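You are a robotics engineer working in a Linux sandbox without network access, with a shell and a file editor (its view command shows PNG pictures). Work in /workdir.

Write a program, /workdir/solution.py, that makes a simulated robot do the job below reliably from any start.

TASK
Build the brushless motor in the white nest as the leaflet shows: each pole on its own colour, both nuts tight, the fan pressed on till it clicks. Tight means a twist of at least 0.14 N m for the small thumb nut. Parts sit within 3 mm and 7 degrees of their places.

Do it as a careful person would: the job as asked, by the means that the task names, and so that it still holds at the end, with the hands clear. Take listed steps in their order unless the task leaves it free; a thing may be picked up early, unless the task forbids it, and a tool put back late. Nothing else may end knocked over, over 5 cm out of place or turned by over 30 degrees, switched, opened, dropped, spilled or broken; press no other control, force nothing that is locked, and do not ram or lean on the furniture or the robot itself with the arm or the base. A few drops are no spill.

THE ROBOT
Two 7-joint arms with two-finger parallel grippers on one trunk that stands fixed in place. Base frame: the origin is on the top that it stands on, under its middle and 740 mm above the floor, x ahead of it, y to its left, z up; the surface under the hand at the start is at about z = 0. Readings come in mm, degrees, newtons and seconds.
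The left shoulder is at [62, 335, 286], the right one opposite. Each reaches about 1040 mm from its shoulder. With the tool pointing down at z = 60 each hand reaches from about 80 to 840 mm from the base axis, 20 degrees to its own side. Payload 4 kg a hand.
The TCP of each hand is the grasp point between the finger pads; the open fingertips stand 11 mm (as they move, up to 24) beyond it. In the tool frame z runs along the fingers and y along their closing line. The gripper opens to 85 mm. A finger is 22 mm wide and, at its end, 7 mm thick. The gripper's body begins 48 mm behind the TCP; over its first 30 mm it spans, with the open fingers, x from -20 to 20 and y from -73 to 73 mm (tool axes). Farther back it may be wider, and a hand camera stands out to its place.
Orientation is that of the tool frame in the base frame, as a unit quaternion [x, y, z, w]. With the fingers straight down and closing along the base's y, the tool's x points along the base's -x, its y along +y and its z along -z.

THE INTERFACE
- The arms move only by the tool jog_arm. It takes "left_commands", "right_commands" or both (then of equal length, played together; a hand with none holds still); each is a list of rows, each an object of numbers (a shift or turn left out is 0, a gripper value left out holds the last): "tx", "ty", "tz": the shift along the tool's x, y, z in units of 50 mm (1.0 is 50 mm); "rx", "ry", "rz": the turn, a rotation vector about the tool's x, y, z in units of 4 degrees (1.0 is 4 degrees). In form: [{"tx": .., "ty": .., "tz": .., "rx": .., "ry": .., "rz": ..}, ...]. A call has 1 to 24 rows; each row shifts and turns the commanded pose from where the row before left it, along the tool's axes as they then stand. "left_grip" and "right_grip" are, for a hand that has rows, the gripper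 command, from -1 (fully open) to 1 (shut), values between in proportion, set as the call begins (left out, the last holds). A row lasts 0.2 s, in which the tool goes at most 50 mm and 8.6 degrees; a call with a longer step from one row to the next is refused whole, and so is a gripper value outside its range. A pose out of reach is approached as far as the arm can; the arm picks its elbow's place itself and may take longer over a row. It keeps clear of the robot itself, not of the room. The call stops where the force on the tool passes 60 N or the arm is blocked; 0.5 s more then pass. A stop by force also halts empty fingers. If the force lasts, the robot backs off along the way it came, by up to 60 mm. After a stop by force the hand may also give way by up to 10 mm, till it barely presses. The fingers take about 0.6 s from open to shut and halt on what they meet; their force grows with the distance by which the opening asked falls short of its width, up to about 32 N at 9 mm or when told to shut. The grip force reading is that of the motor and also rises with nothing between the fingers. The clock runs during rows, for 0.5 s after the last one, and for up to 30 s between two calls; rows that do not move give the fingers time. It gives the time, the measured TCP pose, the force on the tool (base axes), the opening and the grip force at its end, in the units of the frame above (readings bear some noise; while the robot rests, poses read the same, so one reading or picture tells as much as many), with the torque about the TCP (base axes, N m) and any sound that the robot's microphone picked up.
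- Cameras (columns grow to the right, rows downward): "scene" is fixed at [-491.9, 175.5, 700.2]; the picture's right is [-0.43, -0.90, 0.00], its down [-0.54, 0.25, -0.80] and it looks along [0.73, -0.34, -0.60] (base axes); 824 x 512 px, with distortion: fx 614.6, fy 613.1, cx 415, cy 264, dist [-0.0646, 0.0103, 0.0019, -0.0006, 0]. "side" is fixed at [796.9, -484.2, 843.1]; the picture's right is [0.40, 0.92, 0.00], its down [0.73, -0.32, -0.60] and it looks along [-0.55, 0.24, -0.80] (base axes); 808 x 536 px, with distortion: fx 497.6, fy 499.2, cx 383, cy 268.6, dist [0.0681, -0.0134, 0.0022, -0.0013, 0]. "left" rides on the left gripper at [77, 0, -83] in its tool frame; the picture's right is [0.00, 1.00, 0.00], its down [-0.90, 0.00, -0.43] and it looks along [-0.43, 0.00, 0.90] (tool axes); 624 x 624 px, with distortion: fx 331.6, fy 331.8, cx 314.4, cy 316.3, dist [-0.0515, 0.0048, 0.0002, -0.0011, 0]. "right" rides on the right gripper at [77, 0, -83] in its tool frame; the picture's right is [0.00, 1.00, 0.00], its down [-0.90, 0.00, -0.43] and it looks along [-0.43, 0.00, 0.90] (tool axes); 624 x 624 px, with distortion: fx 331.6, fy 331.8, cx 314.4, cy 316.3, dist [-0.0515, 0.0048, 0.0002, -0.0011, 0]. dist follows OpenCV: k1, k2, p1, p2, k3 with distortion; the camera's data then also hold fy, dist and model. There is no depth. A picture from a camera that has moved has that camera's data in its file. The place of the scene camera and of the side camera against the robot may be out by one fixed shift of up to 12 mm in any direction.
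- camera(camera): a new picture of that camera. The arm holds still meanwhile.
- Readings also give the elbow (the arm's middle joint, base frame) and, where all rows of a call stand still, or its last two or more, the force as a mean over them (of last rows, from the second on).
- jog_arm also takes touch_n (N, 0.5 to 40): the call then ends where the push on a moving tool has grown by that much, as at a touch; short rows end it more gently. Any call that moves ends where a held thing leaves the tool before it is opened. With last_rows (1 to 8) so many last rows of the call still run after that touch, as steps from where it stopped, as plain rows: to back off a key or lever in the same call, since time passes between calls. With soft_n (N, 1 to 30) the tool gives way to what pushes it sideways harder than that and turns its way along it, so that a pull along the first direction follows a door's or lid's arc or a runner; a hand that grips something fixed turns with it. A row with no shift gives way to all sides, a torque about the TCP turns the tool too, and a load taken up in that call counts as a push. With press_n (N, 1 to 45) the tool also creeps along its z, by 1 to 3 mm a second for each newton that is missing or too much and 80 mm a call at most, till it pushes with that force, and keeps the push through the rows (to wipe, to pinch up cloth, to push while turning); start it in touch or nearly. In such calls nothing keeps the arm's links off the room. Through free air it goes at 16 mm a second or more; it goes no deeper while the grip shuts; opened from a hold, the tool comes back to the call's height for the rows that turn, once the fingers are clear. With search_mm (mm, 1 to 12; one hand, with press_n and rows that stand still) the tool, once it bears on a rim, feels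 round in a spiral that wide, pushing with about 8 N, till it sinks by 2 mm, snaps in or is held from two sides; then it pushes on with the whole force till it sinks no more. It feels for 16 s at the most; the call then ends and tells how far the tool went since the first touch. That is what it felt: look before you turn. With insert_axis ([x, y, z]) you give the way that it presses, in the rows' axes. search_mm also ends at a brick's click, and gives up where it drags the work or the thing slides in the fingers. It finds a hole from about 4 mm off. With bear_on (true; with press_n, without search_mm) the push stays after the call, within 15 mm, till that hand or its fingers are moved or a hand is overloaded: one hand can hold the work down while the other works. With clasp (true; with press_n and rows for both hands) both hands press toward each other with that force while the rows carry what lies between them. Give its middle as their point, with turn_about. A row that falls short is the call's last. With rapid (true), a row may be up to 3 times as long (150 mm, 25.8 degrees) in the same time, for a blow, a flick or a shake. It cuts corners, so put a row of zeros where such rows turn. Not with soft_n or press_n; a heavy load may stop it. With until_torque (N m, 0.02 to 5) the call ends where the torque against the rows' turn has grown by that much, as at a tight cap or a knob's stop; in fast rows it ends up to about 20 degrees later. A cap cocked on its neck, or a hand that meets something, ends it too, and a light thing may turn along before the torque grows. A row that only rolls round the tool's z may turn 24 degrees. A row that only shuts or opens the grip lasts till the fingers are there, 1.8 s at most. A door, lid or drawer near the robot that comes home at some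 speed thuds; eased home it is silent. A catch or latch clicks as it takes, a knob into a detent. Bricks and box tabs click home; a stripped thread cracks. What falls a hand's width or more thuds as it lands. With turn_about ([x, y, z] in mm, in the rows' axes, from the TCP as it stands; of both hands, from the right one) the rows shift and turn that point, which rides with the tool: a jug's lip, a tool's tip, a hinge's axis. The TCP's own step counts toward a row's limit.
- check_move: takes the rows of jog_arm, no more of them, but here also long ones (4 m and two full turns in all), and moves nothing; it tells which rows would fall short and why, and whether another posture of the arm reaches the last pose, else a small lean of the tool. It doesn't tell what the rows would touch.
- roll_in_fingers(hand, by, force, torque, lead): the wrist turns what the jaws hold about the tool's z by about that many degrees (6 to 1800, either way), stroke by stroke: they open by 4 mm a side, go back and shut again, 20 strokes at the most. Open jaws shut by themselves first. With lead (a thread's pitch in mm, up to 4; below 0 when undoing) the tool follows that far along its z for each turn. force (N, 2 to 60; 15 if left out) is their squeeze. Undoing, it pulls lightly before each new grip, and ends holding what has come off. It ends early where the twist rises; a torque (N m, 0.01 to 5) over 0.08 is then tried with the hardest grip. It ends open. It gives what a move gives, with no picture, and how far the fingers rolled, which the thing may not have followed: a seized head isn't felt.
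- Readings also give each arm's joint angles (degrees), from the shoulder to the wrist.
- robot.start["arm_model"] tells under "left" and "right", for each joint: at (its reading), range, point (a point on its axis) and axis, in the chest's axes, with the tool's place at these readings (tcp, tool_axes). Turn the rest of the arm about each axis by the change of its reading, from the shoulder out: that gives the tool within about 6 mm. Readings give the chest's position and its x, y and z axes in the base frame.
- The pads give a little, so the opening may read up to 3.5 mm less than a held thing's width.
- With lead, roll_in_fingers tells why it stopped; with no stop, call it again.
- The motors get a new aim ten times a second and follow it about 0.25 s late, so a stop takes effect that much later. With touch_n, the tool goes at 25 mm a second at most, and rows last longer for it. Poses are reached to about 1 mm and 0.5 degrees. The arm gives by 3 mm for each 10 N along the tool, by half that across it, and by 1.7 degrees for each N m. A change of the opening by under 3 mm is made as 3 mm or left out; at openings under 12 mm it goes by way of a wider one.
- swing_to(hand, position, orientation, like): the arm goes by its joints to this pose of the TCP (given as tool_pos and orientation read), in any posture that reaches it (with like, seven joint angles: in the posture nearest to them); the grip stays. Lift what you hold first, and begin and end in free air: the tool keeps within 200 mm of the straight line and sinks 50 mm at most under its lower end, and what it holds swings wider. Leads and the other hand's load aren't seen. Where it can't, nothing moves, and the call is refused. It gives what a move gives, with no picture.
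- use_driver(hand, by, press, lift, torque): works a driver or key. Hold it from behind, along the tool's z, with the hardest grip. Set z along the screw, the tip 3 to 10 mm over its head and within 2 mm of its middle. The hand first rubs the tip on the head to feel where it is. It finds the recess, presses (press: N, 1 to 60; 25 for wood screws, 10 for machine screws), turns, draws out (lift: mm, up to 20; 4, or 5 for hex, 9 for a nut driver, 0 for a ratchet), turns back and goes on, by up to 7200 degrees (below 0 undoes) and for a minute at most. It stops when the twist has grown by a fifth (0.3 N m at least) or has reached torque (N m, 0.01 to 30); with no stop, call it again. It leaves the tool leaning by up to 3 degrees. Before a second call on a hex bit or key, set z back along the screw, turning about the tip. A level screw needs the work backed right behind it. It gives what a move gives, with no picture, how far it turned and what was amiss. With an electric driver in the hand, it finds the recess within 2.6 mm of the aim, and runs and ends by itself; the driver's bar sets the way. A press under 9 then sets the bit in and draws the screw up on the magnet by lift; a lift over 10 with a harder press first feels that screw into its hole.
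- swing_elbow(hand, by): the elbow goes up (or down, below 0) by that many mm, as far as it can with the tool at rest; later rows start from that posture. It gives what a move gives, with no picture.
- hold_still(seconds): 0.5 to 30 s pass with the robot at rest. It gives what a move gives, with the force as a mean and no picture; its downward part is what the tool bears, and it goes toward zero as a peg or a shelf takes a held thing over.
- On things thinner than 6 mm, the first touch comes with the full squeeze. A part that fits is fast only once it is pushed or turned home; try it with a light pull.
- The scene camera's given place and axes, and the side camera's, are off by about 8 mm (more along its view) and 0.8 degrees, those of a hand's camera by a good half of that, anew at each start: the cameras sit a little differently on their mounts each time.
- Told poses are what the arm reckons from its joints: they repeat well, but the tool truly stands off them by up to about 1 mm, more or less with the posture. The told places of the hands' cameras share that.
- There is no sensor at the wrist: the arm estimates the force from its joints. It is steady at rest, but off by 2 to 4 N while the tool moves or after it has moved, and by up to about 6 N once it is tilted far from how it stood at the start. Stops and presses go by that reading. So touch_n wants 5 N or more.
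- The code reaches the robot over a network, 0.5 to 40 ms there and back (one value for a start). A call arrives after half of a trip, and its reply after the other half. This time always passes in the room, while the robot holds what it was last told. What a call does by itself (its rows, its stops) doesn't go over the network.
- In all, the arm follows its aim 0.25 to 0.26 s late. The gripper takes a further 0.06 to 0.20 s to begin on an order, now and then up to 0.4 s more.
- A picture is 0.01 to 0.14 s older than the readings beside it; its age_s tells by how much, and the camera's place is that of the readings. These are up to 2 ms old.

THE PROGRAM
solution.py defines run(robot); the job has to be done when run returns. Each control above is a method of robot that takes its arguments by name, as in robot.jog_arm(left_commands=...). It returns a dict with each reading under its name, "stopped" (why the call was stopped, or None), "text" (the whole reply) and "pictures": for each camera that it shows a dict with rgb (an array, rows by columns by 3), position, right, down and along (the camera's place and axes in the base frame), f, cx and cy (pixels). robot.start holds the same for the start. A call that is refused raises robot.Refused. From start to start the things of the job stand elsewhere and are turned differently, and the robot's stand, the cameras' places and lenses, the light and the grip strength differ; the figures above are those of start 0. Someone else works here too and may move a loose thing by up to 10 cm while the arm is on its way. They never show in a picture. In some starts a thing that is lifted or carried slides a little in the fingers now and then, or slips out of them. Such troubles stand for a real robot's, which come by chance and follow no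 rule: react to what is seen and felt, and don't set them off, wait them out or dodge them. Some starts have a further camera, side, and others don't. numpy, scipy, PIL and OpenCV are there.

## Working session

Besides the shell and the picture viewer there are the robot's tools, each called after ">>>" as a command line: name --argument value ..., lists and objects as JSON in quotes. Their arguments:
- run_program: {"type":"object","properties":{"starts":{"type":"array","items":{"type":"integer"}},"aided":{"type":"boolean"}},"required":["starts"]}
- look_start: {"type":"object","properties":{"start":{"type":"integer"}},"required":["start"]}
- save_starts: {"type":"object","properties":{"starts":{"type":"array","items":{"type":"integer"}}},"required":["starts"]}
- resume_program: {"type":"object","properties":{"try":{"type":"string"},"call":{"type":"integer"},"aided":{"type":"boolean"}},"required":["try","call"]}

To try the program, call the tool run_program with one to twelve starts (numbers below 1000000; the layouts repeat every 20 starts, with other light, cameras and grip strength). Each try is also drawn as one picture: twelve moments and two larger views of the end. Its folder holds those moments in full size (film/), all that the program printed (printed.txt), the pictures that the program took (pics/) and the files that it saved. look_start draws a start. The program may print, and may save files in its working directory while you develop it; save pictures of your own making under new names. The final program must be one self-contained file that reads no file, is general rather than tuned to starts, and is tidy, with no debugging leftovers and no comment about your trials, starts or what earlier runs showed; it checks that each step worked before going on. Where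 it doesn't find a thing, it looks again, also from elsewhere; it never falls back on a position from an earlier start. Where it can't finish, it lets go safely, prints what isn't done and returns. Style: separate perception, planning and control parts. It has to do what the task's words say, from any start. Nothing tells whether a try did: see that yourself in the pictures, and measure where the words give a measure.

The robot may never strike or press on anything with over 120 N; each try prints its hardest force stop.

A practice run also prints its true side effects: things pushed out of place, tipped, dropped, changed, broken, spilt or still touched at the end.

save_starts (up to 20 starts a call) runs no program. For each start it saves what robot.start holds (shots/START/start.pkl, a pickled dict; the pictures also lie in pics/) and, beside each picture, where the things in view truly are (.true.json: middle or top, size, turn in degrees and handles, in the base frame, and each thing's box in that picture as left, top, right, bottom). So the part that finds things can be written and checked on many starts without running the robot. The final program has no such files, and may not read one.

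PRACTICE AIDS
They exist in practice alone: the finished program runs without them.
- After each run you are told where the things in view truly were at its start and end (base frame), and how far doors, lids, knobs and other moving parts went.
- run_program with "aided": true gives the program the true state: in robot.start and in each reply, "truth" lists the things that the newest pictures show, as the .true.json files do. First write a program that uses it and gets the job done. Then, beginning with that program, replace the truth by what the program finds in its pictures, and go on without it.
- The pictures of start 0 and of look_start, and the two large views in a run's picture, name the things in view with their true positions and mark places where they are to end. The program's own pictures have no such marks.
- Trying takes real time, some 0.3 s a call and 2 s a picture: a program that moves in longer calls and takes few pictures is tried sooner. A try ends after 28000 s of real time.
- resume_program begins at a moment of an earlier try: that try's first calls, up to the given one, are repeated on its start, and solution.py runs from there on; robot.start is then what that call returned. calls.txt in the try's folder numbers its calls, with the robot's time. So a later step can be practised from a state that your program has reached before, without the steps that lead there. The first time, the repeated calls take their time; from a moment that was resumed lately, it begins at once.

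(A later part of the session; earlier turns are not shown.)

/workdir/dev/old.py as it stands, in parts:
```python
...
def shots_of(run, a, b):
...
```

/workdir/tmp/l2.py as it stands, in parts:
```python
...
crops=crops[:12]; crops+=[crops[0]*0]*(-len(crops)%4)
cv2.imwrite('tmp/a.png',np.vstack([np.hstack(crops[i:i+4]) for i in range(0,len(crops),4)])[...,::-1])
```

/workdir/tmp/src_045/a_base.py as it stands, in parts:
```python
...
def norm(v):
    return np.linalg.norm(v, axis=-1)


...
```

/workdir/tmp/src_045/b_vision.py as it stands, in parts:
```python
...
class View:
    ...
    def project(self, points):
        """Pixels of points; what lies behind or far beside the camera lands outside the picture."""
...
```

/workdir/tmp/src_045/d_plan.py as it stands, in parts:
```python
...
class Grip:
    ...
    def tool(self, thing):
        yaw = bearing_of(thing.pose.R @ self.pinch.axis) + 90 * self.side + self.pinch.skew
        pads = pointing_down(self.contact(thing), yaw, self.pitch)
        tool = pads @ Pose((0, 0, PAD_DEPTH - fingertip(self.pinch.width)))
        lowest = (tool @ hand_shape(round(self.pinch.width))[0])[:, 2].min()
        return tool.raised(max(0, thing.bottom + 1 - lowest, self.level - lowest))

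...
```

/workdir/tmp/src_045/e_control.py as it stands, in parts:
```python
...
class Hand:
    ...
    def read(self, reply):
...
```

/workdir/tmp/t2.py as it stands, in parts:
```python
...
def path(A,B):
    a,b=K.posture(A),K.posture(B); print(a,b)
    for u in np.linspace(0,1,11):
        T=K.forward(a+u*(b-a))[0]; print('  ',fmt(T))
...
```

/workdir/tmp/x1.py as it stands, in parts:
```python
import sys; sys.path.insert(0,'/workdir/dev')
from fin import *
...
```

```bash
cd /workdir; cat dev/trial.py | head -120; awk '$1>=415' runs/048_start307/log.txt | cut -c1-200 | head -120
```

```text
"""Runs core.Job with logs; the job itself never sees the truth."""
from dbg import *
import core, sys, re, time, copyreg, traceback
sys.path.insert(0, '/workdir/tmp')
ALL = {k.name: k for k in vars(core).values() if isinstance(k, Kind)} | {k.name: k for k in KINDS}
def kind_named(n): return ALL[n]
copyreg.pickle(Kind, lambda k: (kind_named, (k.name,)))
class Spy(Counter):
    t = 0
    def __getattr__(s, name):
        f = Counter.__getattr__(s, name)
        def call(**k):
            r = f(**k)
            if name == 'roll_in_fingers' and not os.path.exists('roll.txt'): open('roll.txt', 'w').write(str(list(r)) + r['text'])
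            if name != 'camera':
                s.t = r['time_s']
                side = k.get('hand') or ('left' if 'left_commands' in k else 'right')
                opts = {a: (round(v, 2) if isinstance(v, float) else v) for a, v in k.items() if not a.endswith('commands') and a not in ('hand', 'position', 'orientation', 'like')}
                line = f"{s.n} {name[:5]} {side[0]} {opts or ''} at {np.array(r[side + '_tool_pos'])} F {np.array(r[side + '_wrist_force'])} w {r[side + '_gripper_width']} t {r['time_s']} {(r['stopped'] or '')[:90]} {r.get('heard') or ''}"
                with open('moves.txt', 'a') as o: print(line, file=o)
                if r.get('heard') or (r['stopped'] and 'touch_n' not in k): log('  !', line[:260])
            return r
        return call
def near_truth(spy, thing):
    key = thing.kind.name.split(); c = [t for t in spy.truth or [] if key[-1] in t['name'] and (key[-1] not in ('pole', 'flange') or key[0] in t['name'])]
    return min(c, key=lambda t: norm(np.array(t['centre']) - thing.middle), default=None)
def vs_truth(spy, thing):
    t = near_truth(spy, thing)
    if t is None: return ''
    dy = wrap(t['yaw'] - thing.pose.yaw, thing.kind.period) if thing.kind.period >= 30 and thing.stands else 0
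    return f"truth-est {(np.array(t['centre']) - thing.middle).round(1)} dyaw {dy:.0f} tilt {t['tilt']:.0f}"
class Trial:
    def __init__(s, robot, state=None, cls=Job):
        s.spy = spy = Spy(robot); s.shots = []; s.fits = []; s.t0 = time.time()
        if state:
            st = pickle.load(open(state, 'rb')); s.job = st['job']; s.job.__class__ = cls; spy.n = st['n']; s.job.robot = spy
            for h in s.job.hands: h.robot = spy
        else: s.job = cls(spy)
        look = Hand.look
        def spy_look(h):
            v = look(h); v.n = spy.n; v.side = h.side; s.shots.append((spy.n, h.side, h.pose, h.opening, h.mount.true, spy.truth)); return v
        Hand.look = spy_look
        fit0 = core.fit_pose; s.quiet = 0; s.recent = []; s.best = lambda: f's{max(s.recent):.2f}'
        def spy_fit(model, pose, views, *a, **k):
            f = fit0(model, pose, views, *a, **k)
            s.last = f'{((f.pose.p - pose.p) @ upright((0,0,0), views[0].tool.yaw).R).round(1)} {wrap(f.pose.yaw - pose.yaw):.1f}deg s{f.score:.2f} l{f.length:.0f}' if len(views) else ''; s.recent.append(f.score)
            if not s.quiet and len(views) == 1:
                v = views[0]; name = ([q.name for q in ALL.values() if q.model is model or q.side is model] + ['model'])[0]
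                who = sys._getframe(1).f_code.co_name.replace('fit_from', 'measure_load')
                if who == 'fit_level': return f
                s.fits.append(dict(n=v.n, name=name, who=who, start=pose, pose=f.pose, score=f.score, length=f.length, hiders=k.get('hiders', ())))
                if who != 'fit_thing' and who != '<listcomp>':
                    log(f'    {v.n} {who} {name}: {((f.pose.p - pose.p) @ upright((0,0,0), v.tool.yaw).R).round(1)} {wrap(f.pose.yaw - pose.yaw):.1f}deg s{f.score:.2f} l{f.length:.0f}')
            return f
        core.fit_pose = spy_fit
        ft = Scene.fit_thing
        def spy_ft(sc, thing, views, *a, **k):
            f = ft(sc, thing, views, *a, **k)
            if not s.quiet: log(f'    {views[0].n} look {thing.kind.name}: {(f.pose.p - thing.pose.p).round(1)} {norm(rotvec(f.pose.R @ thing.pose.R.T)):.0f}deg s{f.score:.2f} l{f.length:.0f}', vs_truth(spy, Thing(thing.kind, f.pose)))
            return f
        Scene.fit_thing = spy_ft
        def wrap_method(owner, name, before=None, after=None, quiet=False):
            if not hasattr(owner, name): return
            f = getattr(owner, name)
            def g(*a, **k):
                if before: before(*a, **k)
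                s.quiet += quiet
                try: r = f(*a, **k)
                finally: s.quiet -= quiet
                if after: after(r, *a, **k)
                return r
            setattr(owner, name, g)
        s.wrap = wrap_method
        wrap_method(Scene, 'find_parts', quiet=True, after=lambda r, sc, v, k: log('parts', spy.n, 'missing', [k.name for k in r], 'lying', [(t.kind.name, t.middle.round()) for t in sc.loose if not t.stands]))
        wrap_method(Scene, 'find_nest_and_leaflet', quiet=True)
        wrap_method(Job, 'calibrate', after=lambda r, j, h, v: log('calib', h.side, h.nest.p.round(1), (h.mount.true.p - h.mount.told.p).round(1), len(r)))
        wrap_method(core, 'plan_carry', after=lambda p, *a: p and log(f"--- {spy.n} t{spy.t:.0f} {p.thing.kind.name} {p.hand.side[0]} {p.thing.middle.round()} " + ('' if p.seat else f'-> stop {p.pose.p.round()} tilt {p.pose.tilt:.0f} ') + f"pitch {p.grip.pitch} lev{p.grip.level:.0f} w{p.grip.pinch.width}/{p.grip.opening:.0f} c{p.cost:.0f}"))
        wrap_method(Job, 'fetch', before=lambda j, seats: s.save())
        wrap_method(Job, 'get_free', before=lambda j: spy.n and (s.save(), log('FREE', spy.n)))
        wrap_method(Job, 'straighten', before=lambda j, h, seat, n: log('STRAIGHTEN', spy.n, seat.kind.name))
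        wrap_method(core, 'pocket_colours', after=lambda r, *a: log('pockets', r))
        wrap_method(core, 'shows_in_place', quiet=True, after=lambda r, k, p, v: log(f'    {spy.n} check {k.name} {r} {s.last}', vs_truth(spy, Thing(k, p))) if not r or k.count == 1 or k is NUT else None)
        wrap_method(core, 'find_over', quiet=True, after=lambda r, k, p, h, v: log(f'    {spy.n} inspect {k.name}', None if r is None else f'{(r.p - p.p).round(1)} tilt {r.tilt:.1f} d{displacement(k, r, p):.1f}', s.best(), vs_truth(spy, Thing(k, p))), before=lambda *a: s.recent.clear())
        wrap_method(Hand, 'close_on', after=lambda r, h, w: log(f'    {spy.n} width {h.opening}'))
        s.goal = None
        wrap_method(Job, 'lower', before=lambda j, h, seat, pose, *a: setattr(s, 'goal', pose @ h.load.pose.inv), after=lambda *a: setattr(s, 'goal', None))
        wrap_method(Hand, 'feel_down', after=lambda r, h, *a, **k: log(f"    {spy.n} feel {'hit' if r else 'free'} {((h.pose.p - s.goal.p) @ upright((0,0,0), h.pose.yaw).R).round(1) if s.goal else h.pose.p} F{h.force.round()}"))
        wrap_method(Hand, 'push_to', after=lambda r, h, g, *a, **k: log(f"    {spy.n} pushed by {r:.1f} {(h.pose.p - g.p).round(1)} F{h.force.round()}"))
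        wrap_method(Hand, 'roll', after=lambda r, h, *a, **k: log(f"    {spy.n} roll z {h.pose.p[2]:.1f} yaw {h.pose.yaw:.0f} {r[:60]}", {k: v for k, v in h.reply.items() if 'roll' in k or 'turn' in k}))
        core.print = lambda *a: (log('PRINT', spy.n, *a), print(spy.n, *a))
    def save(s):
        j = s.job; j.robot = None
        keep = [h.reply for h in j.hands]
        for h in j.hands: h.robot = None; h.reply = {k: v for k, v in h.reply.items() if k != 'pictures'}
        os.makedirs('st', exist_ok=True); pickle.dump(dict(job=j, n=s.spy.n), open(f'st/{s.spy.n}.pkl', 'wb'))
        j.robot = s.spy
        for h, r in zip(j.hands, keep): h.robot = s.spy; h.reply = r
    def end(s):
        pickle.dump(dict(shots=s.shots, fits=s.fits), open('light.pkl', 'wb'))
        log(f'END {s.spy.n} t{s.spy.t:.0f} real {time.time() - s.t0:.0f}')
    def go(s, f=None):
        try: (f or s.job.build)()
        except Exception: log(traceback.format_exc()); print('CRASH')
        s.end()
calib left [300.   49.6   0. ] [-0.2  1.3 -0.5] 6
calib right [299.3  50.    0. ] [-4.1  4.4  2.7] 6
parts 70 missing [] lying []
pockets ['red', 'yellow', 'blue']
    415 measure_load rear flange: [-0.4  0.1 -0.2] -0.0deg s0.97 l582
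    418 measure_load rear flange: [ 0.1 -0.  -0.2] -0.1deg s0.82 l580
    418 nest_in nest: [ 0.2  0.4 -0.1] 0.0deg s1.00 l99
    422 feel hit [-0.2  0.3  0.6] F[1. 0. 2.]
    426 check rear flange True [-0.3  0.1  0.6] -0.3deg s0.65 l556 truth-est [-0.4  0.6 -0.4] dyaw 0 tilt 0
    430 look thumb nut: [ 0.6 -1.5  0. ] 4deg s0.66 l105 truth-est [0.3 0.9 0.4] dyaw 0 tilt 0
    436 width 5.7
PRINT 436 Trouble: the fingers did not close on the thumb nut
FREE 436
    446 inspect thumb nut None s0.13 truth-est [ 111.1 -318.4  -97.6] dyaw 0 tilt 0
    446 inspect thumb nut None s0.20 truth-est [ 111.  -246.4  -97.6] dyaw 0 tilt 0
    446 inspect rear flange [ 0.6 -0.4  0.2] tilt 0.0 d1.0 s0.63 truth-est [ 0.   0.6 -0.6] dyaw -0 tilt 0
parts 481 missing [] lying []
    484 look thumb nut: [ 0.3 -0.4  0. ] 2deg s1.00 l106 truth-est [ 0.8 -0.4  0.4] dyaw 0 tilt 0
    490 width 19.4
    491 measure_load thumb nut: [-0.2 -0.1  0. ] -0.0deg s1.00 l92
PRINT 493 Trouble: the thumb nut slipped out of the fingers
FREE 493
    503 inspect thumb nut None s0.14 truth-est [ 103.3 -223.9  -95.6] dyaw 0 tilt 46
    503 inspect thumb nut None s0.21 truth-est [ 103.9 -151.9  -95.6] dyaw 0 tilt 46
    503 inspect rear flange [ 1.  -0.2 -0.1] tilt 0.0 d1.4 s0.75 truth-est [ 1.6  0.1 -0.6] dyaw 0 tilt 0
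parts 540 missing [] lying []
    543 look thumb nut: [ 0.1 -1.4 -0. ] 5deg s0.57 l112 truth-est [2.  1.9 2.5] dyaw 0 tilt 46
    549 width 20.9
    550 measure_load thumb nut: [ 1.2 -0.9  0. ] -0.0deg s0.27 l96
    553 measure_load thumb nut: [ 0.  -0.   2.4] 0.0deg s0.32 l94
    553 measure_load thumb nut: [ 0.4 -0.   1.9] 0.0deg s0.35 l94
    553 measure_load thumb nut: [0.6 0.  2.4] -0.0deg s0.16 l94
    553 nest_in nest: [ 0.6 -0.1 -0. ] -0.1deg s1.00 l78
    557 feel hit [-0.7 -0.2  5.3] F[-2. -1.  3.]
    558 roll z 128.7 yaw 84 the grip shut on nothing {'fingers rolled': 140.0}
    564 roll z 125.2 yaw -64  {'fingers rolled': 540.0}
    570 roll z 128.7 yaw 58 the grip shut on nothing {'fingers rolled': 402.0}
PRINT 570 Trouble: the nut does not get tight
FREE 570
    580 inspect thumb nut None s0.15 truth-est [  18.9 -172.5  -93.6] dyaw 0 tilt 180
    580 inspect thumb nut None s0.22 truth-est [  19.  -100.5  -93.6] dyaw 0 tilt 180
    580 inspect rear flange [ 0.8 -1.1  0.3] tilt 0.0 d1.7 s0.60 truth-est [ 0.9 -0.5 -0.6] dyaw -1 tilt 0
parts 615 missing [] lying []
    623 look thumb nut: [ 0.4 -1.3  0. ] 1deg s0.76 l105 truth-est [ 0.4 -0.1  0.4] dyaw 0 tilt 0
    629 width 19.4
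    630 measure_load thumb nut: [0.1 0.1 0. ] 0.1deg s0.86 l88
PRINT 632 Trouble: the thumb nut slipped out of the fingers
FREE 632
    642 inspect thumb nut None s0.16 truth-est [  18.9 -172.6  -93.6] dyaw 0 tilt 180
    642 inspect thumb nut None s0.18 truth-est [  19.  -100.6  -93.6] dyaw 0 tilt 180
    642 inspect rear flange [ 0.7 -1.1  0.1] tilt 0.0 d1.7 s0.56 truth-est [ 0.9 -0.6 -0.6] dyaw -1 tilt 0
parts 679 missing [] lying [('thumb nut', array([319., -87.,  11.]))]
    687 look thumb nut: [ 0.4 -0.2  0.1] 1deg s0.81 l104 truth-est [ 0.7 -0.5  0.2] dyaw 0 tilt 0
    693 width 19.8
    694 measure_load thumb nut: [-0.1  0.   0. ] 0.0deg s0.90 l90
PRINT 696 Trouble: the thumb nut slipped out of the fingers
FREE 696
    706 inspect thumb nut None s0.14 truth-est [ -58.2 -158.7  -96.5] dyaw 0 tilt 177
    706 inspect thumb nut None s0.18 truth-est [  26.1 -103.7  -93.5] dyaw 0 tilt 180
    706 inspect rear flange [ 0.7 -1.   0.2] tilt 0.0 d1.5 s0.54 truth-est [ 1.  -0.7 -0.5] dyaw -1 tilt 0
parts 742 missing [] lying []
    746 look thumb nut: [-0.5 -0.1 13.1] 180deg s0.59 l183 truth-est [0.5 0.2 1.5] dyaw 0 tilt 177
    749 look thumb nut: [ 0.3 -0.3 13.1] 180deg s0.61 l183 truth-est [ 0.7 -0.1  0.5] dyaw 0 tilt 180
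    752 look thumb nut: [-0.4  0.2  0.1] 178deg s0.77 l154 truth-est [0.9 0.1 1.4] dyaw 0 tilt 177
    755 look thumb nut: [-0.1  0.5  0.1] 0deg s0.75 l159 truth-est [ 1.  -0.4  1.4] dyaw 0 tilt 177
    761 width 20.1
    762 measure_load thumb nut: [ 0.1 -0.   0. ] -0.0deg s0.66 l224
PRINT 764 Trouble: the thumb nut slipped out of the fingers
FREE 764
PRINT 769 Not done: thumb nut, thumb nut, fan
END 769 t1738 real 2225
```

```bash
cd /workdir; awk '($1>=427&&$1<=440)||($1>=482&&$1<=495)||($1>=541&&$1<=571)||($1>=627&&$1<=633)||($1>=691&&$1<=697)||($1>=759)' runs/048_start307/moves.txt | cut -c1-210; grep -n "nut" runs/048_start307/log.txt | grep -e '---' ; cat > tmp/n1.py <<'E'
import sys; sys.path.insert(0,'/workdir/tmp'); sys.path.insert(0,'/workdir/dev')
from old import *
V={v.n:v for v in shots_of('048_start307',425,770)}
ims=[]
for n in (430,484,491,543,550,553,623,630,687,694,755,762):
    v=V[n]; t=min((t for t in v.truth if 'nut' in t['name']),key=lambda t:norm(np.array(t['centre'])-v.tool.p))
    c=v.project(np.array(t['centre'],float)).astype(int); im=cv2.copyMakeBorder(v.rgb,100,100,100,100,0)[c[1]+20:c[1]+180,c[0]+20:c[0]+180]
    im=cv2.resize(im,None,fx=2,fy=2); cv2.putText(im,str(n),(5,20),0,0.7,(255,0,0),2); ims.append(im)
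    print(n,np.round(t['centre'],1),round(t['tilt']),'in tool',(v.tool.inv@np.array(t['centre'])).round(1))
cv2.imwrite('tmp/a.png',np.vstack([np.hstack(ims[i:i+4]) for i in range(0,12,4)])[...,::-1])
E
python3 tmp/n1.py
```

```text
427 jog_a l {'left_grip': 0.15} at [299.6  48.5 149.1] F [ 0.4 -2.8 -0.6] w 36.1 t 700.7  
428 jog_a l  at [298.9  47.7 179.1] F [ 0.3 -0.7  1.4] w 36.1 t 702.6  
429 swing l  at [ 413.2 -147.    70.7] F [0.7 1.1 2. ] w 36.1 t 705.1  
431 jog_a l  at [ 413.1 -148.1   70.9] F [0.8 0.7 0.4] w 36.1 t 705.9  
432 jog_a l {'touch_n': 8} at [ 413.6 -148.1   30.4] F [ 0.8 -0.1  2.4] w 36.1 t 708.0  
433 jog_a l  at [ 413.5 -148.    30.3] F [0.8 0.  2.5] w 36.1 t 708.8  
434 jog_a l  at [ 413.4 -148.1   28.9] F [1.4 0.6 2.1] w 36.1 t 709.5  
435 jog_a l  at [ 414.2 -147.4   27. ] F [1.  0.2 1.6] w 36.1 t 710.2  
436 jog_a l {'left_grip': 0.86} at [ 413.5 -147.9   27. ] F [ 0.9 -0.1  1.6] w 5.7 t 711.4  
437 jog_a l  at [ 413.5 -147.9   27.1] F [ 0.8 -0.1  1.5] w 5.7 t 712.3  
438 jog_a l {'left_grip': 0.72} at [ 413.5 -147.9   27.1] F [ 0.8 -0.1  1.6] w 11.8 t 713.2  
439 jog_a l  at [ 413.8 -147.7  159.2] F [ 0.6 -1.4  0.2] w 11.8 t 715.6  
440 jog_a l {'left_grip': 1.0} at [ 413.8 -147.7  158.8] F [ 0.6 -1.6  0.8] w 0.0 t 716.5  
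482 jog_a r {'right_grip': 0.15} at [299.1  50.  199.9] F [-1.2 -0.9  0.5] w 36.1 t 847.6  
483 swing r  at [ 410.1 -232.6   70.8] F [ 0.9 -0.8  1.3] w 36.1 t 850.5  
485 jog_a r  at [ 410.2 -232.1   70.9] F [ 0.2 -0.6  1. ] w 36.1 t 851.3  
486 jog_a r {'touch_n': 8} at [ 410.2 -232.4   30. ] F [0.3 0.  0. ] w 36.1 t 853.4  
487 jog_a r  at [ 410.3 -232.4   30.4] F [ 0.4  0.  -0.1] w 36.1 t 854.2  
488 jog_a r  at [ 410.2 -232.6   29.5] F [-1.1 -0.1  1. ] w 36.1 t 854.9  
489 jog_a r  at [ 409.9 -233.1   26.7] F [-1.1 -0.7  0.6] w 36.1 t 855.6  
490 jog_a r {'right_grip': 0.86} at [ 409.7 -232.8   27.4] F [-0.7 -0.5  0.6] w 19.4 t 856.8  
492 jog_a r  at [ 410.6 -232.2   42.2] F [-0.9 -2.4  1.3] w 19.4 t 857.5  
493 swing r  at [ 390.2 -115.7   86.2] F [-2.5  2.7  3.5] w 6.1 t 859.7 stopped (right hand): the held thing left the tool; the commanded pose is now the measured 
494 jog_a r  at [ 391.1 -120.7   85.2] F [-0.3 -1.7  1.3] w 6.1 t 860.6  
495 jog_a r {'right_grip': 0.43} at [ 391.1 -120.8   85.1] F [-0.4 -1.7  1.3] w 23.9 t 861.6  
541 jog_a l {'left_grip': 0.15} at [299.2  50.2 200.3] F [ 0.1 -1.1  2.1] w 36.1 t 994.4  
542 swing l  at [ 399.8 -138.2   70.5] F [-1.3 -1.7  1.7] w 36.1 t 998.1  
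544 jog_a l  at [ 400.8 -140.    71.3] F [ 0.5 -1.   0.8] w 36.1 t 998.9  
545 jog_a l {'touch_n': 8} at [ 400.  -139.8   29.9] F [-0.6 -0.7  2.8] w 36.1 t 1001.0  
546 jog_a l  at [ 400.  -139.8   30.3] F [-0.6 -0.7  2.8] w 36.1 t 1001.8  
547 jog_a l  at [ 400.2 -140.1   29.2] F [-0.3 -0.4  2.9] w 36.1 t 1002.5  
548 jog_a l  at [ 399.6 -139.2   27.1] F [-0.6 -0.2  1.9] w 36.1 t 1003.2  
549 jog_a l {'left_grip': 0.86} at [ 399.7 -139.4   27.4] F [-0.2 -0.7  2. ] w 20.9 t 1004.4  
551 jog_a l  at [ 399.8 -139.3   41.3] F [ 0.5 -0.2  0.8] w 20.9 t 1005.1  
552 swing l  at [299.5  14.3 156.1] F [-1.  -1.6  0.5] w 20.9 t 1007.7  
554 jog_a l  at [299.7  13.7 138.3] F [-0.5 -0.4  1.7] w 20.9 t 1008.6  
555 jog_a l  at [300.4  13.7 136.8] F [-0.7 -0.9  2.1] w 20.9 t 1009.3  
556 jog_a l  at [300.3  13.8 135.4] F [-0.7 -1.   2. ] w 20.9 t 1010.0  
557 jog_a l {'touch_n': 6.0} at [299.9  13.3 130.6] F [-1.5 -0.8  2.6] w 20.9 t 1011.9 stopped in row 7 (left hand): the force on the tool changed by as much as was asked; the c 
558 roll_ l {'by': 270, 'lead': 0.8, 'torque': 0.2} at [300.4  13.7 128.7] F [ 1.3 -1.6  1.4] w 0.0 t 1031.9 the grip shut on nothing thud
559 jog_a l {'left_grip': 0.29} at [300.4  13.7 128.6] F [ 0.5 -1.4  1. ] w 30.0 t 1032.8  
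560 jog_a l {'touch_n': 8} at [300.3  13.6 127.5] F [ 0.2 -1.2  1.6] w 30.0 t 1033.5  
561 jog_a l  at [300.2  13.6 127.5] F [ 0.3 -1.3  1.6] w 30.0 t 1034.2  
562 jog_a l  at [300.1  13.7 126.4] F [-0.1 -1.1  1.6] w 30.0 t 1035.0  
563 jog_a l  at [300.3  13.9 125.1] F [ 0.4 -0.8  1.2] w 30.0 t 1035.7  
564 roll_ l {'by': 540, 'lead': 0.8, 'torque': 0.2} at [300.4  13.4 125.2] F [-0.7 -0.4  0.5] w 12.9 t 1084.2  
565 jog_a l {'left_grip': 0.29} at [300.4  13.4 125.2] F [-0.7 -0.4  0.5] w 30.0 t 1085.1  
566 jog_a l {'touch_n': 8} at [299.9  14.4 128.4] F [-1.2 -1.7  0.9] w 30.0 t 1085.8  
567 jog_a l  at [299.7  14.4 128.3] F [-1.1 -1.6  1. ] w 30.0 t 1086.6  
568 jog_a l  at [300.2  14.3 126.9] F [-0.4 -1.3  1. ] w 30.0 t 1087.3  
569 jog_a l  at [300.2  14.  125.4] F [-0.7 -1.   1.5] w 30.0 t 1088.0  
570 roll_ l {'by': 540, 'lead': 0.8, 'torque': 0.2} at [299.1  14.  128.7] F [ 0.5 -1.   1.5] w 0.0 t 1137.4 the grip shut on nothing 
571 jog_a l  at [299.2  14.  128.7] F [ 0.5 -1.   1.4] w 0.0 t 1138.4  
627 jog_a l  at [ 224.6 -274.    29.4] F [-1.1 -1.3  1.2] w 36.1 t 1296.9  
628 jog_a l  at [ 224.6 -273.8   26.8] F [-1.  -1.2  0.9] w 36.1 t 1297.6  
629 jog_a l {'left_grip': 0.86} at [ 224.7 -274.    27.1] F [-1.1 -1.4  1.4] w 19.4 t 1298.6  
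631 jog_a l  at [ 224.3 -274.    41.1] F [-0.6 -0.8  0.9] w 19.4 t 1299.4  
632 swing l  at [ 249.  -244.9   62.8] F [ 2.4 -0.1  2.4] w 6.1 t 1301.2 stopped (left hand): the held thing left the tool; the commanded pose is now the measured  
633 jog_a l  at [ 245.2 -245.5   60.7] F [-1.  -0.4  1.2] w 6.1 t 1302.1  
691 jog_a l  at [ 233.4 -262.9   29.3] F [-1.  -1.1  2.9] w 36.1 t 1460.2  
692 jog_a l  at [ 233.4 -262.8   27.3] F [ 0.2 -2.2  2.6] w 36.1 t 1460.9  
693 jog_a l {'left_grip': 0.86} at [ 233.4 -262.8   27.2] F [ 0.2 -2.4  3. ] w 19.8 t 1462.0  
695 jog_a l  at [ 233.4 -262.7   41.4] F [ 0.  -1.3  0.1] w 19.8 t 1462.8  
696 swing l  at [302.4  -6.6 152.1] F [-0.5 -0.2  1.7] w 6.1 t 1465.7 stopped (left hand): the held thing left the tool; the commanded pose is now the measured  thud
697 jog_a l  at [302.2  -7.1 151.6] F [-0.6  0.3  1.8] w 6.1 t 1466.6  
759 jog_a r  at [247.3 -73.9  27.2] F [-2.1 -1.8  0.1] w 36.1 t 1714.9  
760 jog_a r  at [246.7 -72.9  26. ] F [-0.1 -0.2  0. ] w 36.1 t 1715.6  
761 jog_a r {'right_grip': 0.86} at [247.  -73.1  26.9] F [0.1 0.2 2.8] w 20.1 t 1716.6  
763 jog_a r  at [247.3 -73.7  39.9] F [ 0.4 -2.1 -2. ] w 20.1 t 1717.5  
764 swing r  at [180.2  28.9 153. ] F [-1.8 -1.9 -0.8] w 6.1 t 1725.4 stopped (right hand): the held thing left the tool; the commanded pose is now the measured thud
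765 jog_a r  at [181.2  27.7 152.2] F [-1.8 -2.5 -1.3] w 6.1 t 1726.3  
766 jog_a r {'right_grip': 0.43} at [181.2  27.7 152.1] F [-1.9 -2.4 -1.4] w 23.9 t 1727.3  
767 jog_a r  at [182.1  26.3 158.7] F [-2.4 -0.3  0.7] w 23.9 t 1728.0  
768 swing r  at [ 389.5 -416.3  261.1] F [-0.6  0.1  0.9] w 23.9 t 1733.5  
769 swing r  at [  11.2 -605.4  340.2] F [-0.4 -1.1  0.2] w 23.9 t 1738.0  
119:--- 426 t688 thumb nut l [ 413. -146.    7.] pitch 0 lev1 w20/36 c9
128:--- 481 t820 thumb nut r [ 410. -232.    7.] pitch 0 lev1 w20/36 c9
139:--- 540 t963 thumb nut l [ 400. -138.    7.] pitch 0 lev1 w20/36 c9
159:--- 615 t1242 thumb nut l [ 224. -273.    7.] pitch 0 lev1 w20/36 c11
170:--- 679 t1408 thumb nut l [ 233. -262.    7.] pitch 0 lev1 w20/36 c11
181:--- 742 t1566 thumb nut r [242. -73.   6.] pitch 0 lev1 w20/36 c9
183:--- 746 t1603 thumb nut r [325. -90.  10.] pitch 0 lev1 w20/36 c24
185:--- 749 t1636 thumb nut r [242. -73.   6.] -> stop [153. -26.  10.] tilt 90 pitch -20 lev1 w20/36 c73
187:--- 752 t1678 thumb nut r [241. -73.   7.] -> stop [ 96. 102.  10.] tilt 90 pitch -20 lev1 w20/36 c69
430 [ 414. -147.    7.] 0 in tool [ 0.1  0.9 63.7]
484 [ 411. -233.    7.] 0 in tool [-0.6  0.6 63.8]
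491 [ 411. -233.    7.] 0 in tool [-0.5  1.2 20.4]
543 [ 402. -138.    9.] 46 in tool [-2.  -0.7 61.5]
550 [ 402. -138.    9.] 47 in tool [-2.6  0.4 18.4]
553 [301.  17. 137.] 46 in tool [-2.9  0.9 19.1]
623 [ 225. -274.    7.] 0 in tool [ 1.   0.8 64. ]
630 [ 225. -274.    7.] 0 in tool [ 0.2 -0.1 20.1]
687 [ 234. -263.    7.] 0 in tool [ 1.7 -0.1 63.6]
694 [ 234. -263.    7.] 0 in tool [ 0.6 -0.1 20.2]
755 [242. -73.   8.] 177 in tool [ 0.7  0.1 64.8]
762 [243. -73.   7.] 180 in tool [ 3.1  0.6 20.1]
```

View /workdir/tmp/a.png

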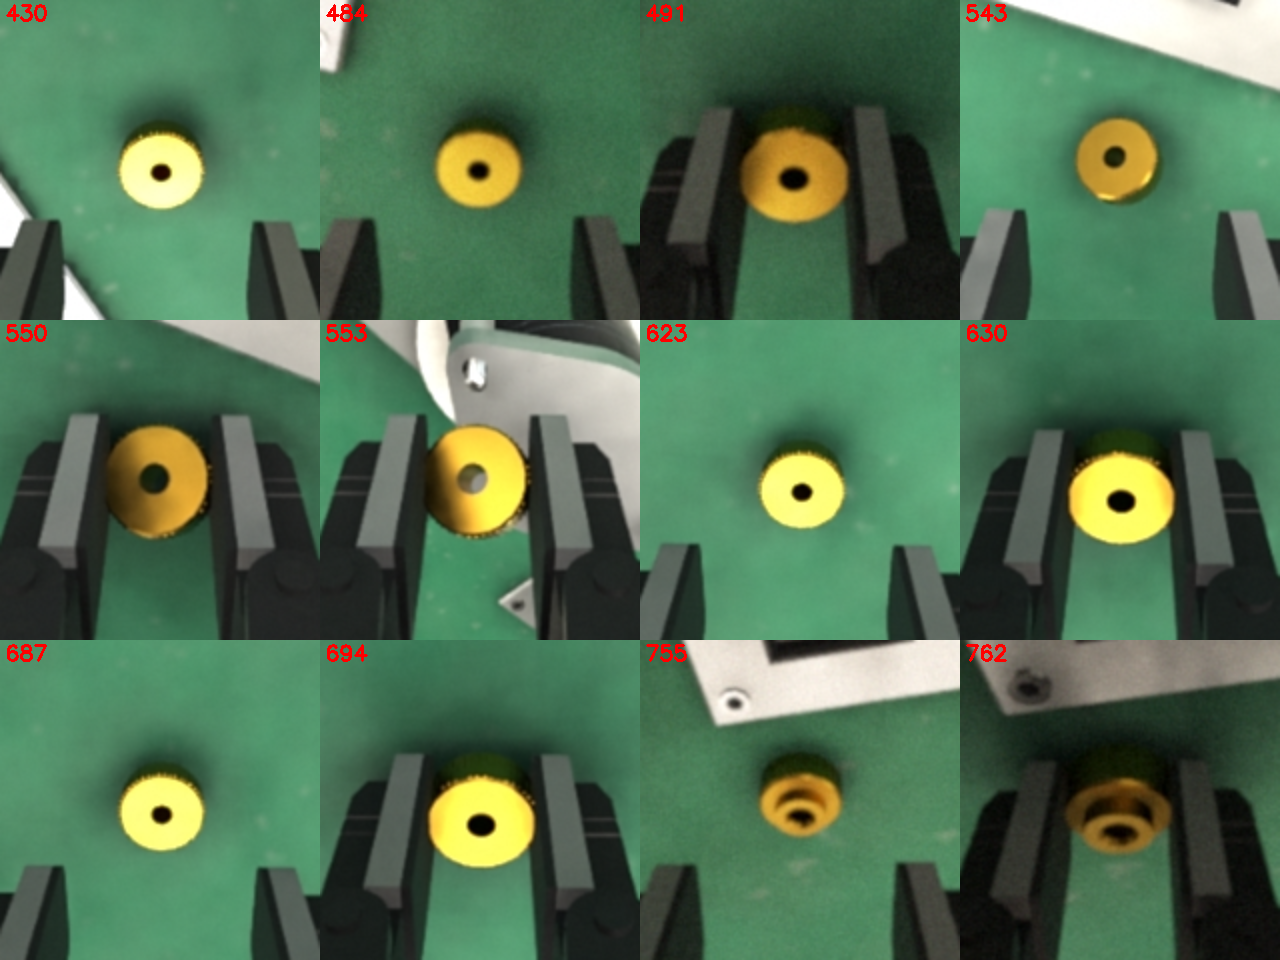

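```bash
cd /workdir; cat runs/03[0-8]_*/printed.txt runs/04*/printed.txt 2>/dev/null | grep -o "the .* slipped" | sort | uniq -c | sort -rn; grep -h roll_ runs/04[238]_*/moves.txt | grep -o " w [0-9.]*" | awk '{print int($2)}' | sort -n | uniq -c | tr '\n' ';'; echo; cat > tmp/n2.py <<'E'
import re,glob,collections,numpy as np
S=collections.defaultdict(list); A=collections.defaultdict(list); L=collections.defaultdict(list)
for f in glob.glob('/workdir/runs/04[0238]_*/log.txt'):
    ls=open(f).read().split('\n')
    for i,l in enumerate(ls):
        if ' width ' in l and 'measure_load' in ls[i+1]:
            m=re.search(r'measure_load (.*?): .* s([\d.]+) l',ls[i+1]); k=m.group(1).split()[-1] if 'flange' not in m.group(1) else m.group(1)
            S[k].append(float(m.group(2)))
            m=re.search(r'look (.*?): .* s([\d.]+) l',ls[i-1])
            if m: A[k].append(float(m.group(2)))
            m=re.search(r'measure_load (.*?): .* s([\d.]+) l',ls[i+2])
            if m: L[k].append(float(m.group(2)))
for k in S: print(k,len(S[k]),'look',sorted(A[k])[:5],'take',sorted(S[k])[:6],'lifted',sorted(L[k])[:6])
E
python3 tmp/n2.py
```

```text
      8 the thumb nut slipped
      6 the red pole slipped
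      4 the yellow pole slipped
      4 the blue pole slipped
      2 the rotor slipped
      2 the front flange slipped
      1 the housing slipped
      2 0;      1 12;    184 29;     20 30;
front flange 33 look [0.6, 0.6, 0.63, 0.66, 0.69] take [0.38, 0.45, 0.46, 0.47, 0.48, 0.49] lifted [0.45, 0.45, 0.46, 0.47, 0.48, 0.5]
pole 190 look [0.61, 0.68, 0.7, 0.71, 0.72] take [0.0, 0.18, 0.2, 0.2, 0.24, 0.24] lifted [0.17, 0.17, 0.17, 0.18, 0.2, 0.2]
rotor 27 look [0.49, 0.63, 0.69, 0.72, 0.72] take [0.39, 0.5, 0.53, 0.83, 0.87, 0.88] lifted [0.27, 0.29, 0.76, 0.78, 0.78, 0.78]
ring 24 look [0.67, 0.69, 0.69, 0.7, 0.73] take [0.43, 0.64, 0.67, 0.68, 0.7, 0.75] lifted [0.49, 0.54, 0.58, 0.61, 0.65, 0.66]
housing 25 look [0.74, 0.88, 0.9, 0.92, 0.93] take [0.52, 0.53, 0.68, 0.8, 0.88, 0.88] lifted [0.18, 0.92, 0.93, 0.93, 0.94, 0.95]
bearing 23 look [0.5, 0.67, 0.69, 0.69, 0.76] take [0.62, 0.74, 0.77, 0.8, 0.83, 0.91] lifted [0.73, 0.78, 0.85, 0.88, 0.89, 0.91]
rear flange 25 look [0.95, 0.95, 0.96, 0.98, 0.99] take [0.93, 0.93, 0.97, 0.97, 0.97, 0.98] lifted [0.79, 0.79, 0.82, 0.82, 0.82, 0.82]
nut 57 look [0.57, 0.7, 0.75, 0.76, 0.81] take [0.27, 0.5, 0.64, 0.64, 0.66, 0.69] lifted [0.0, 0.32, 0.39, 0.49, 0.65, 0.68]
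fan 24 look [0.78, 0.85, 0.92, 0.93, 0.94] take [0.87, 0.9, 0.92, 0.93, 0.96, 0.97] lifted [0.17, 0.29, 0.33, 0.34, 0.35, 0.38]
```

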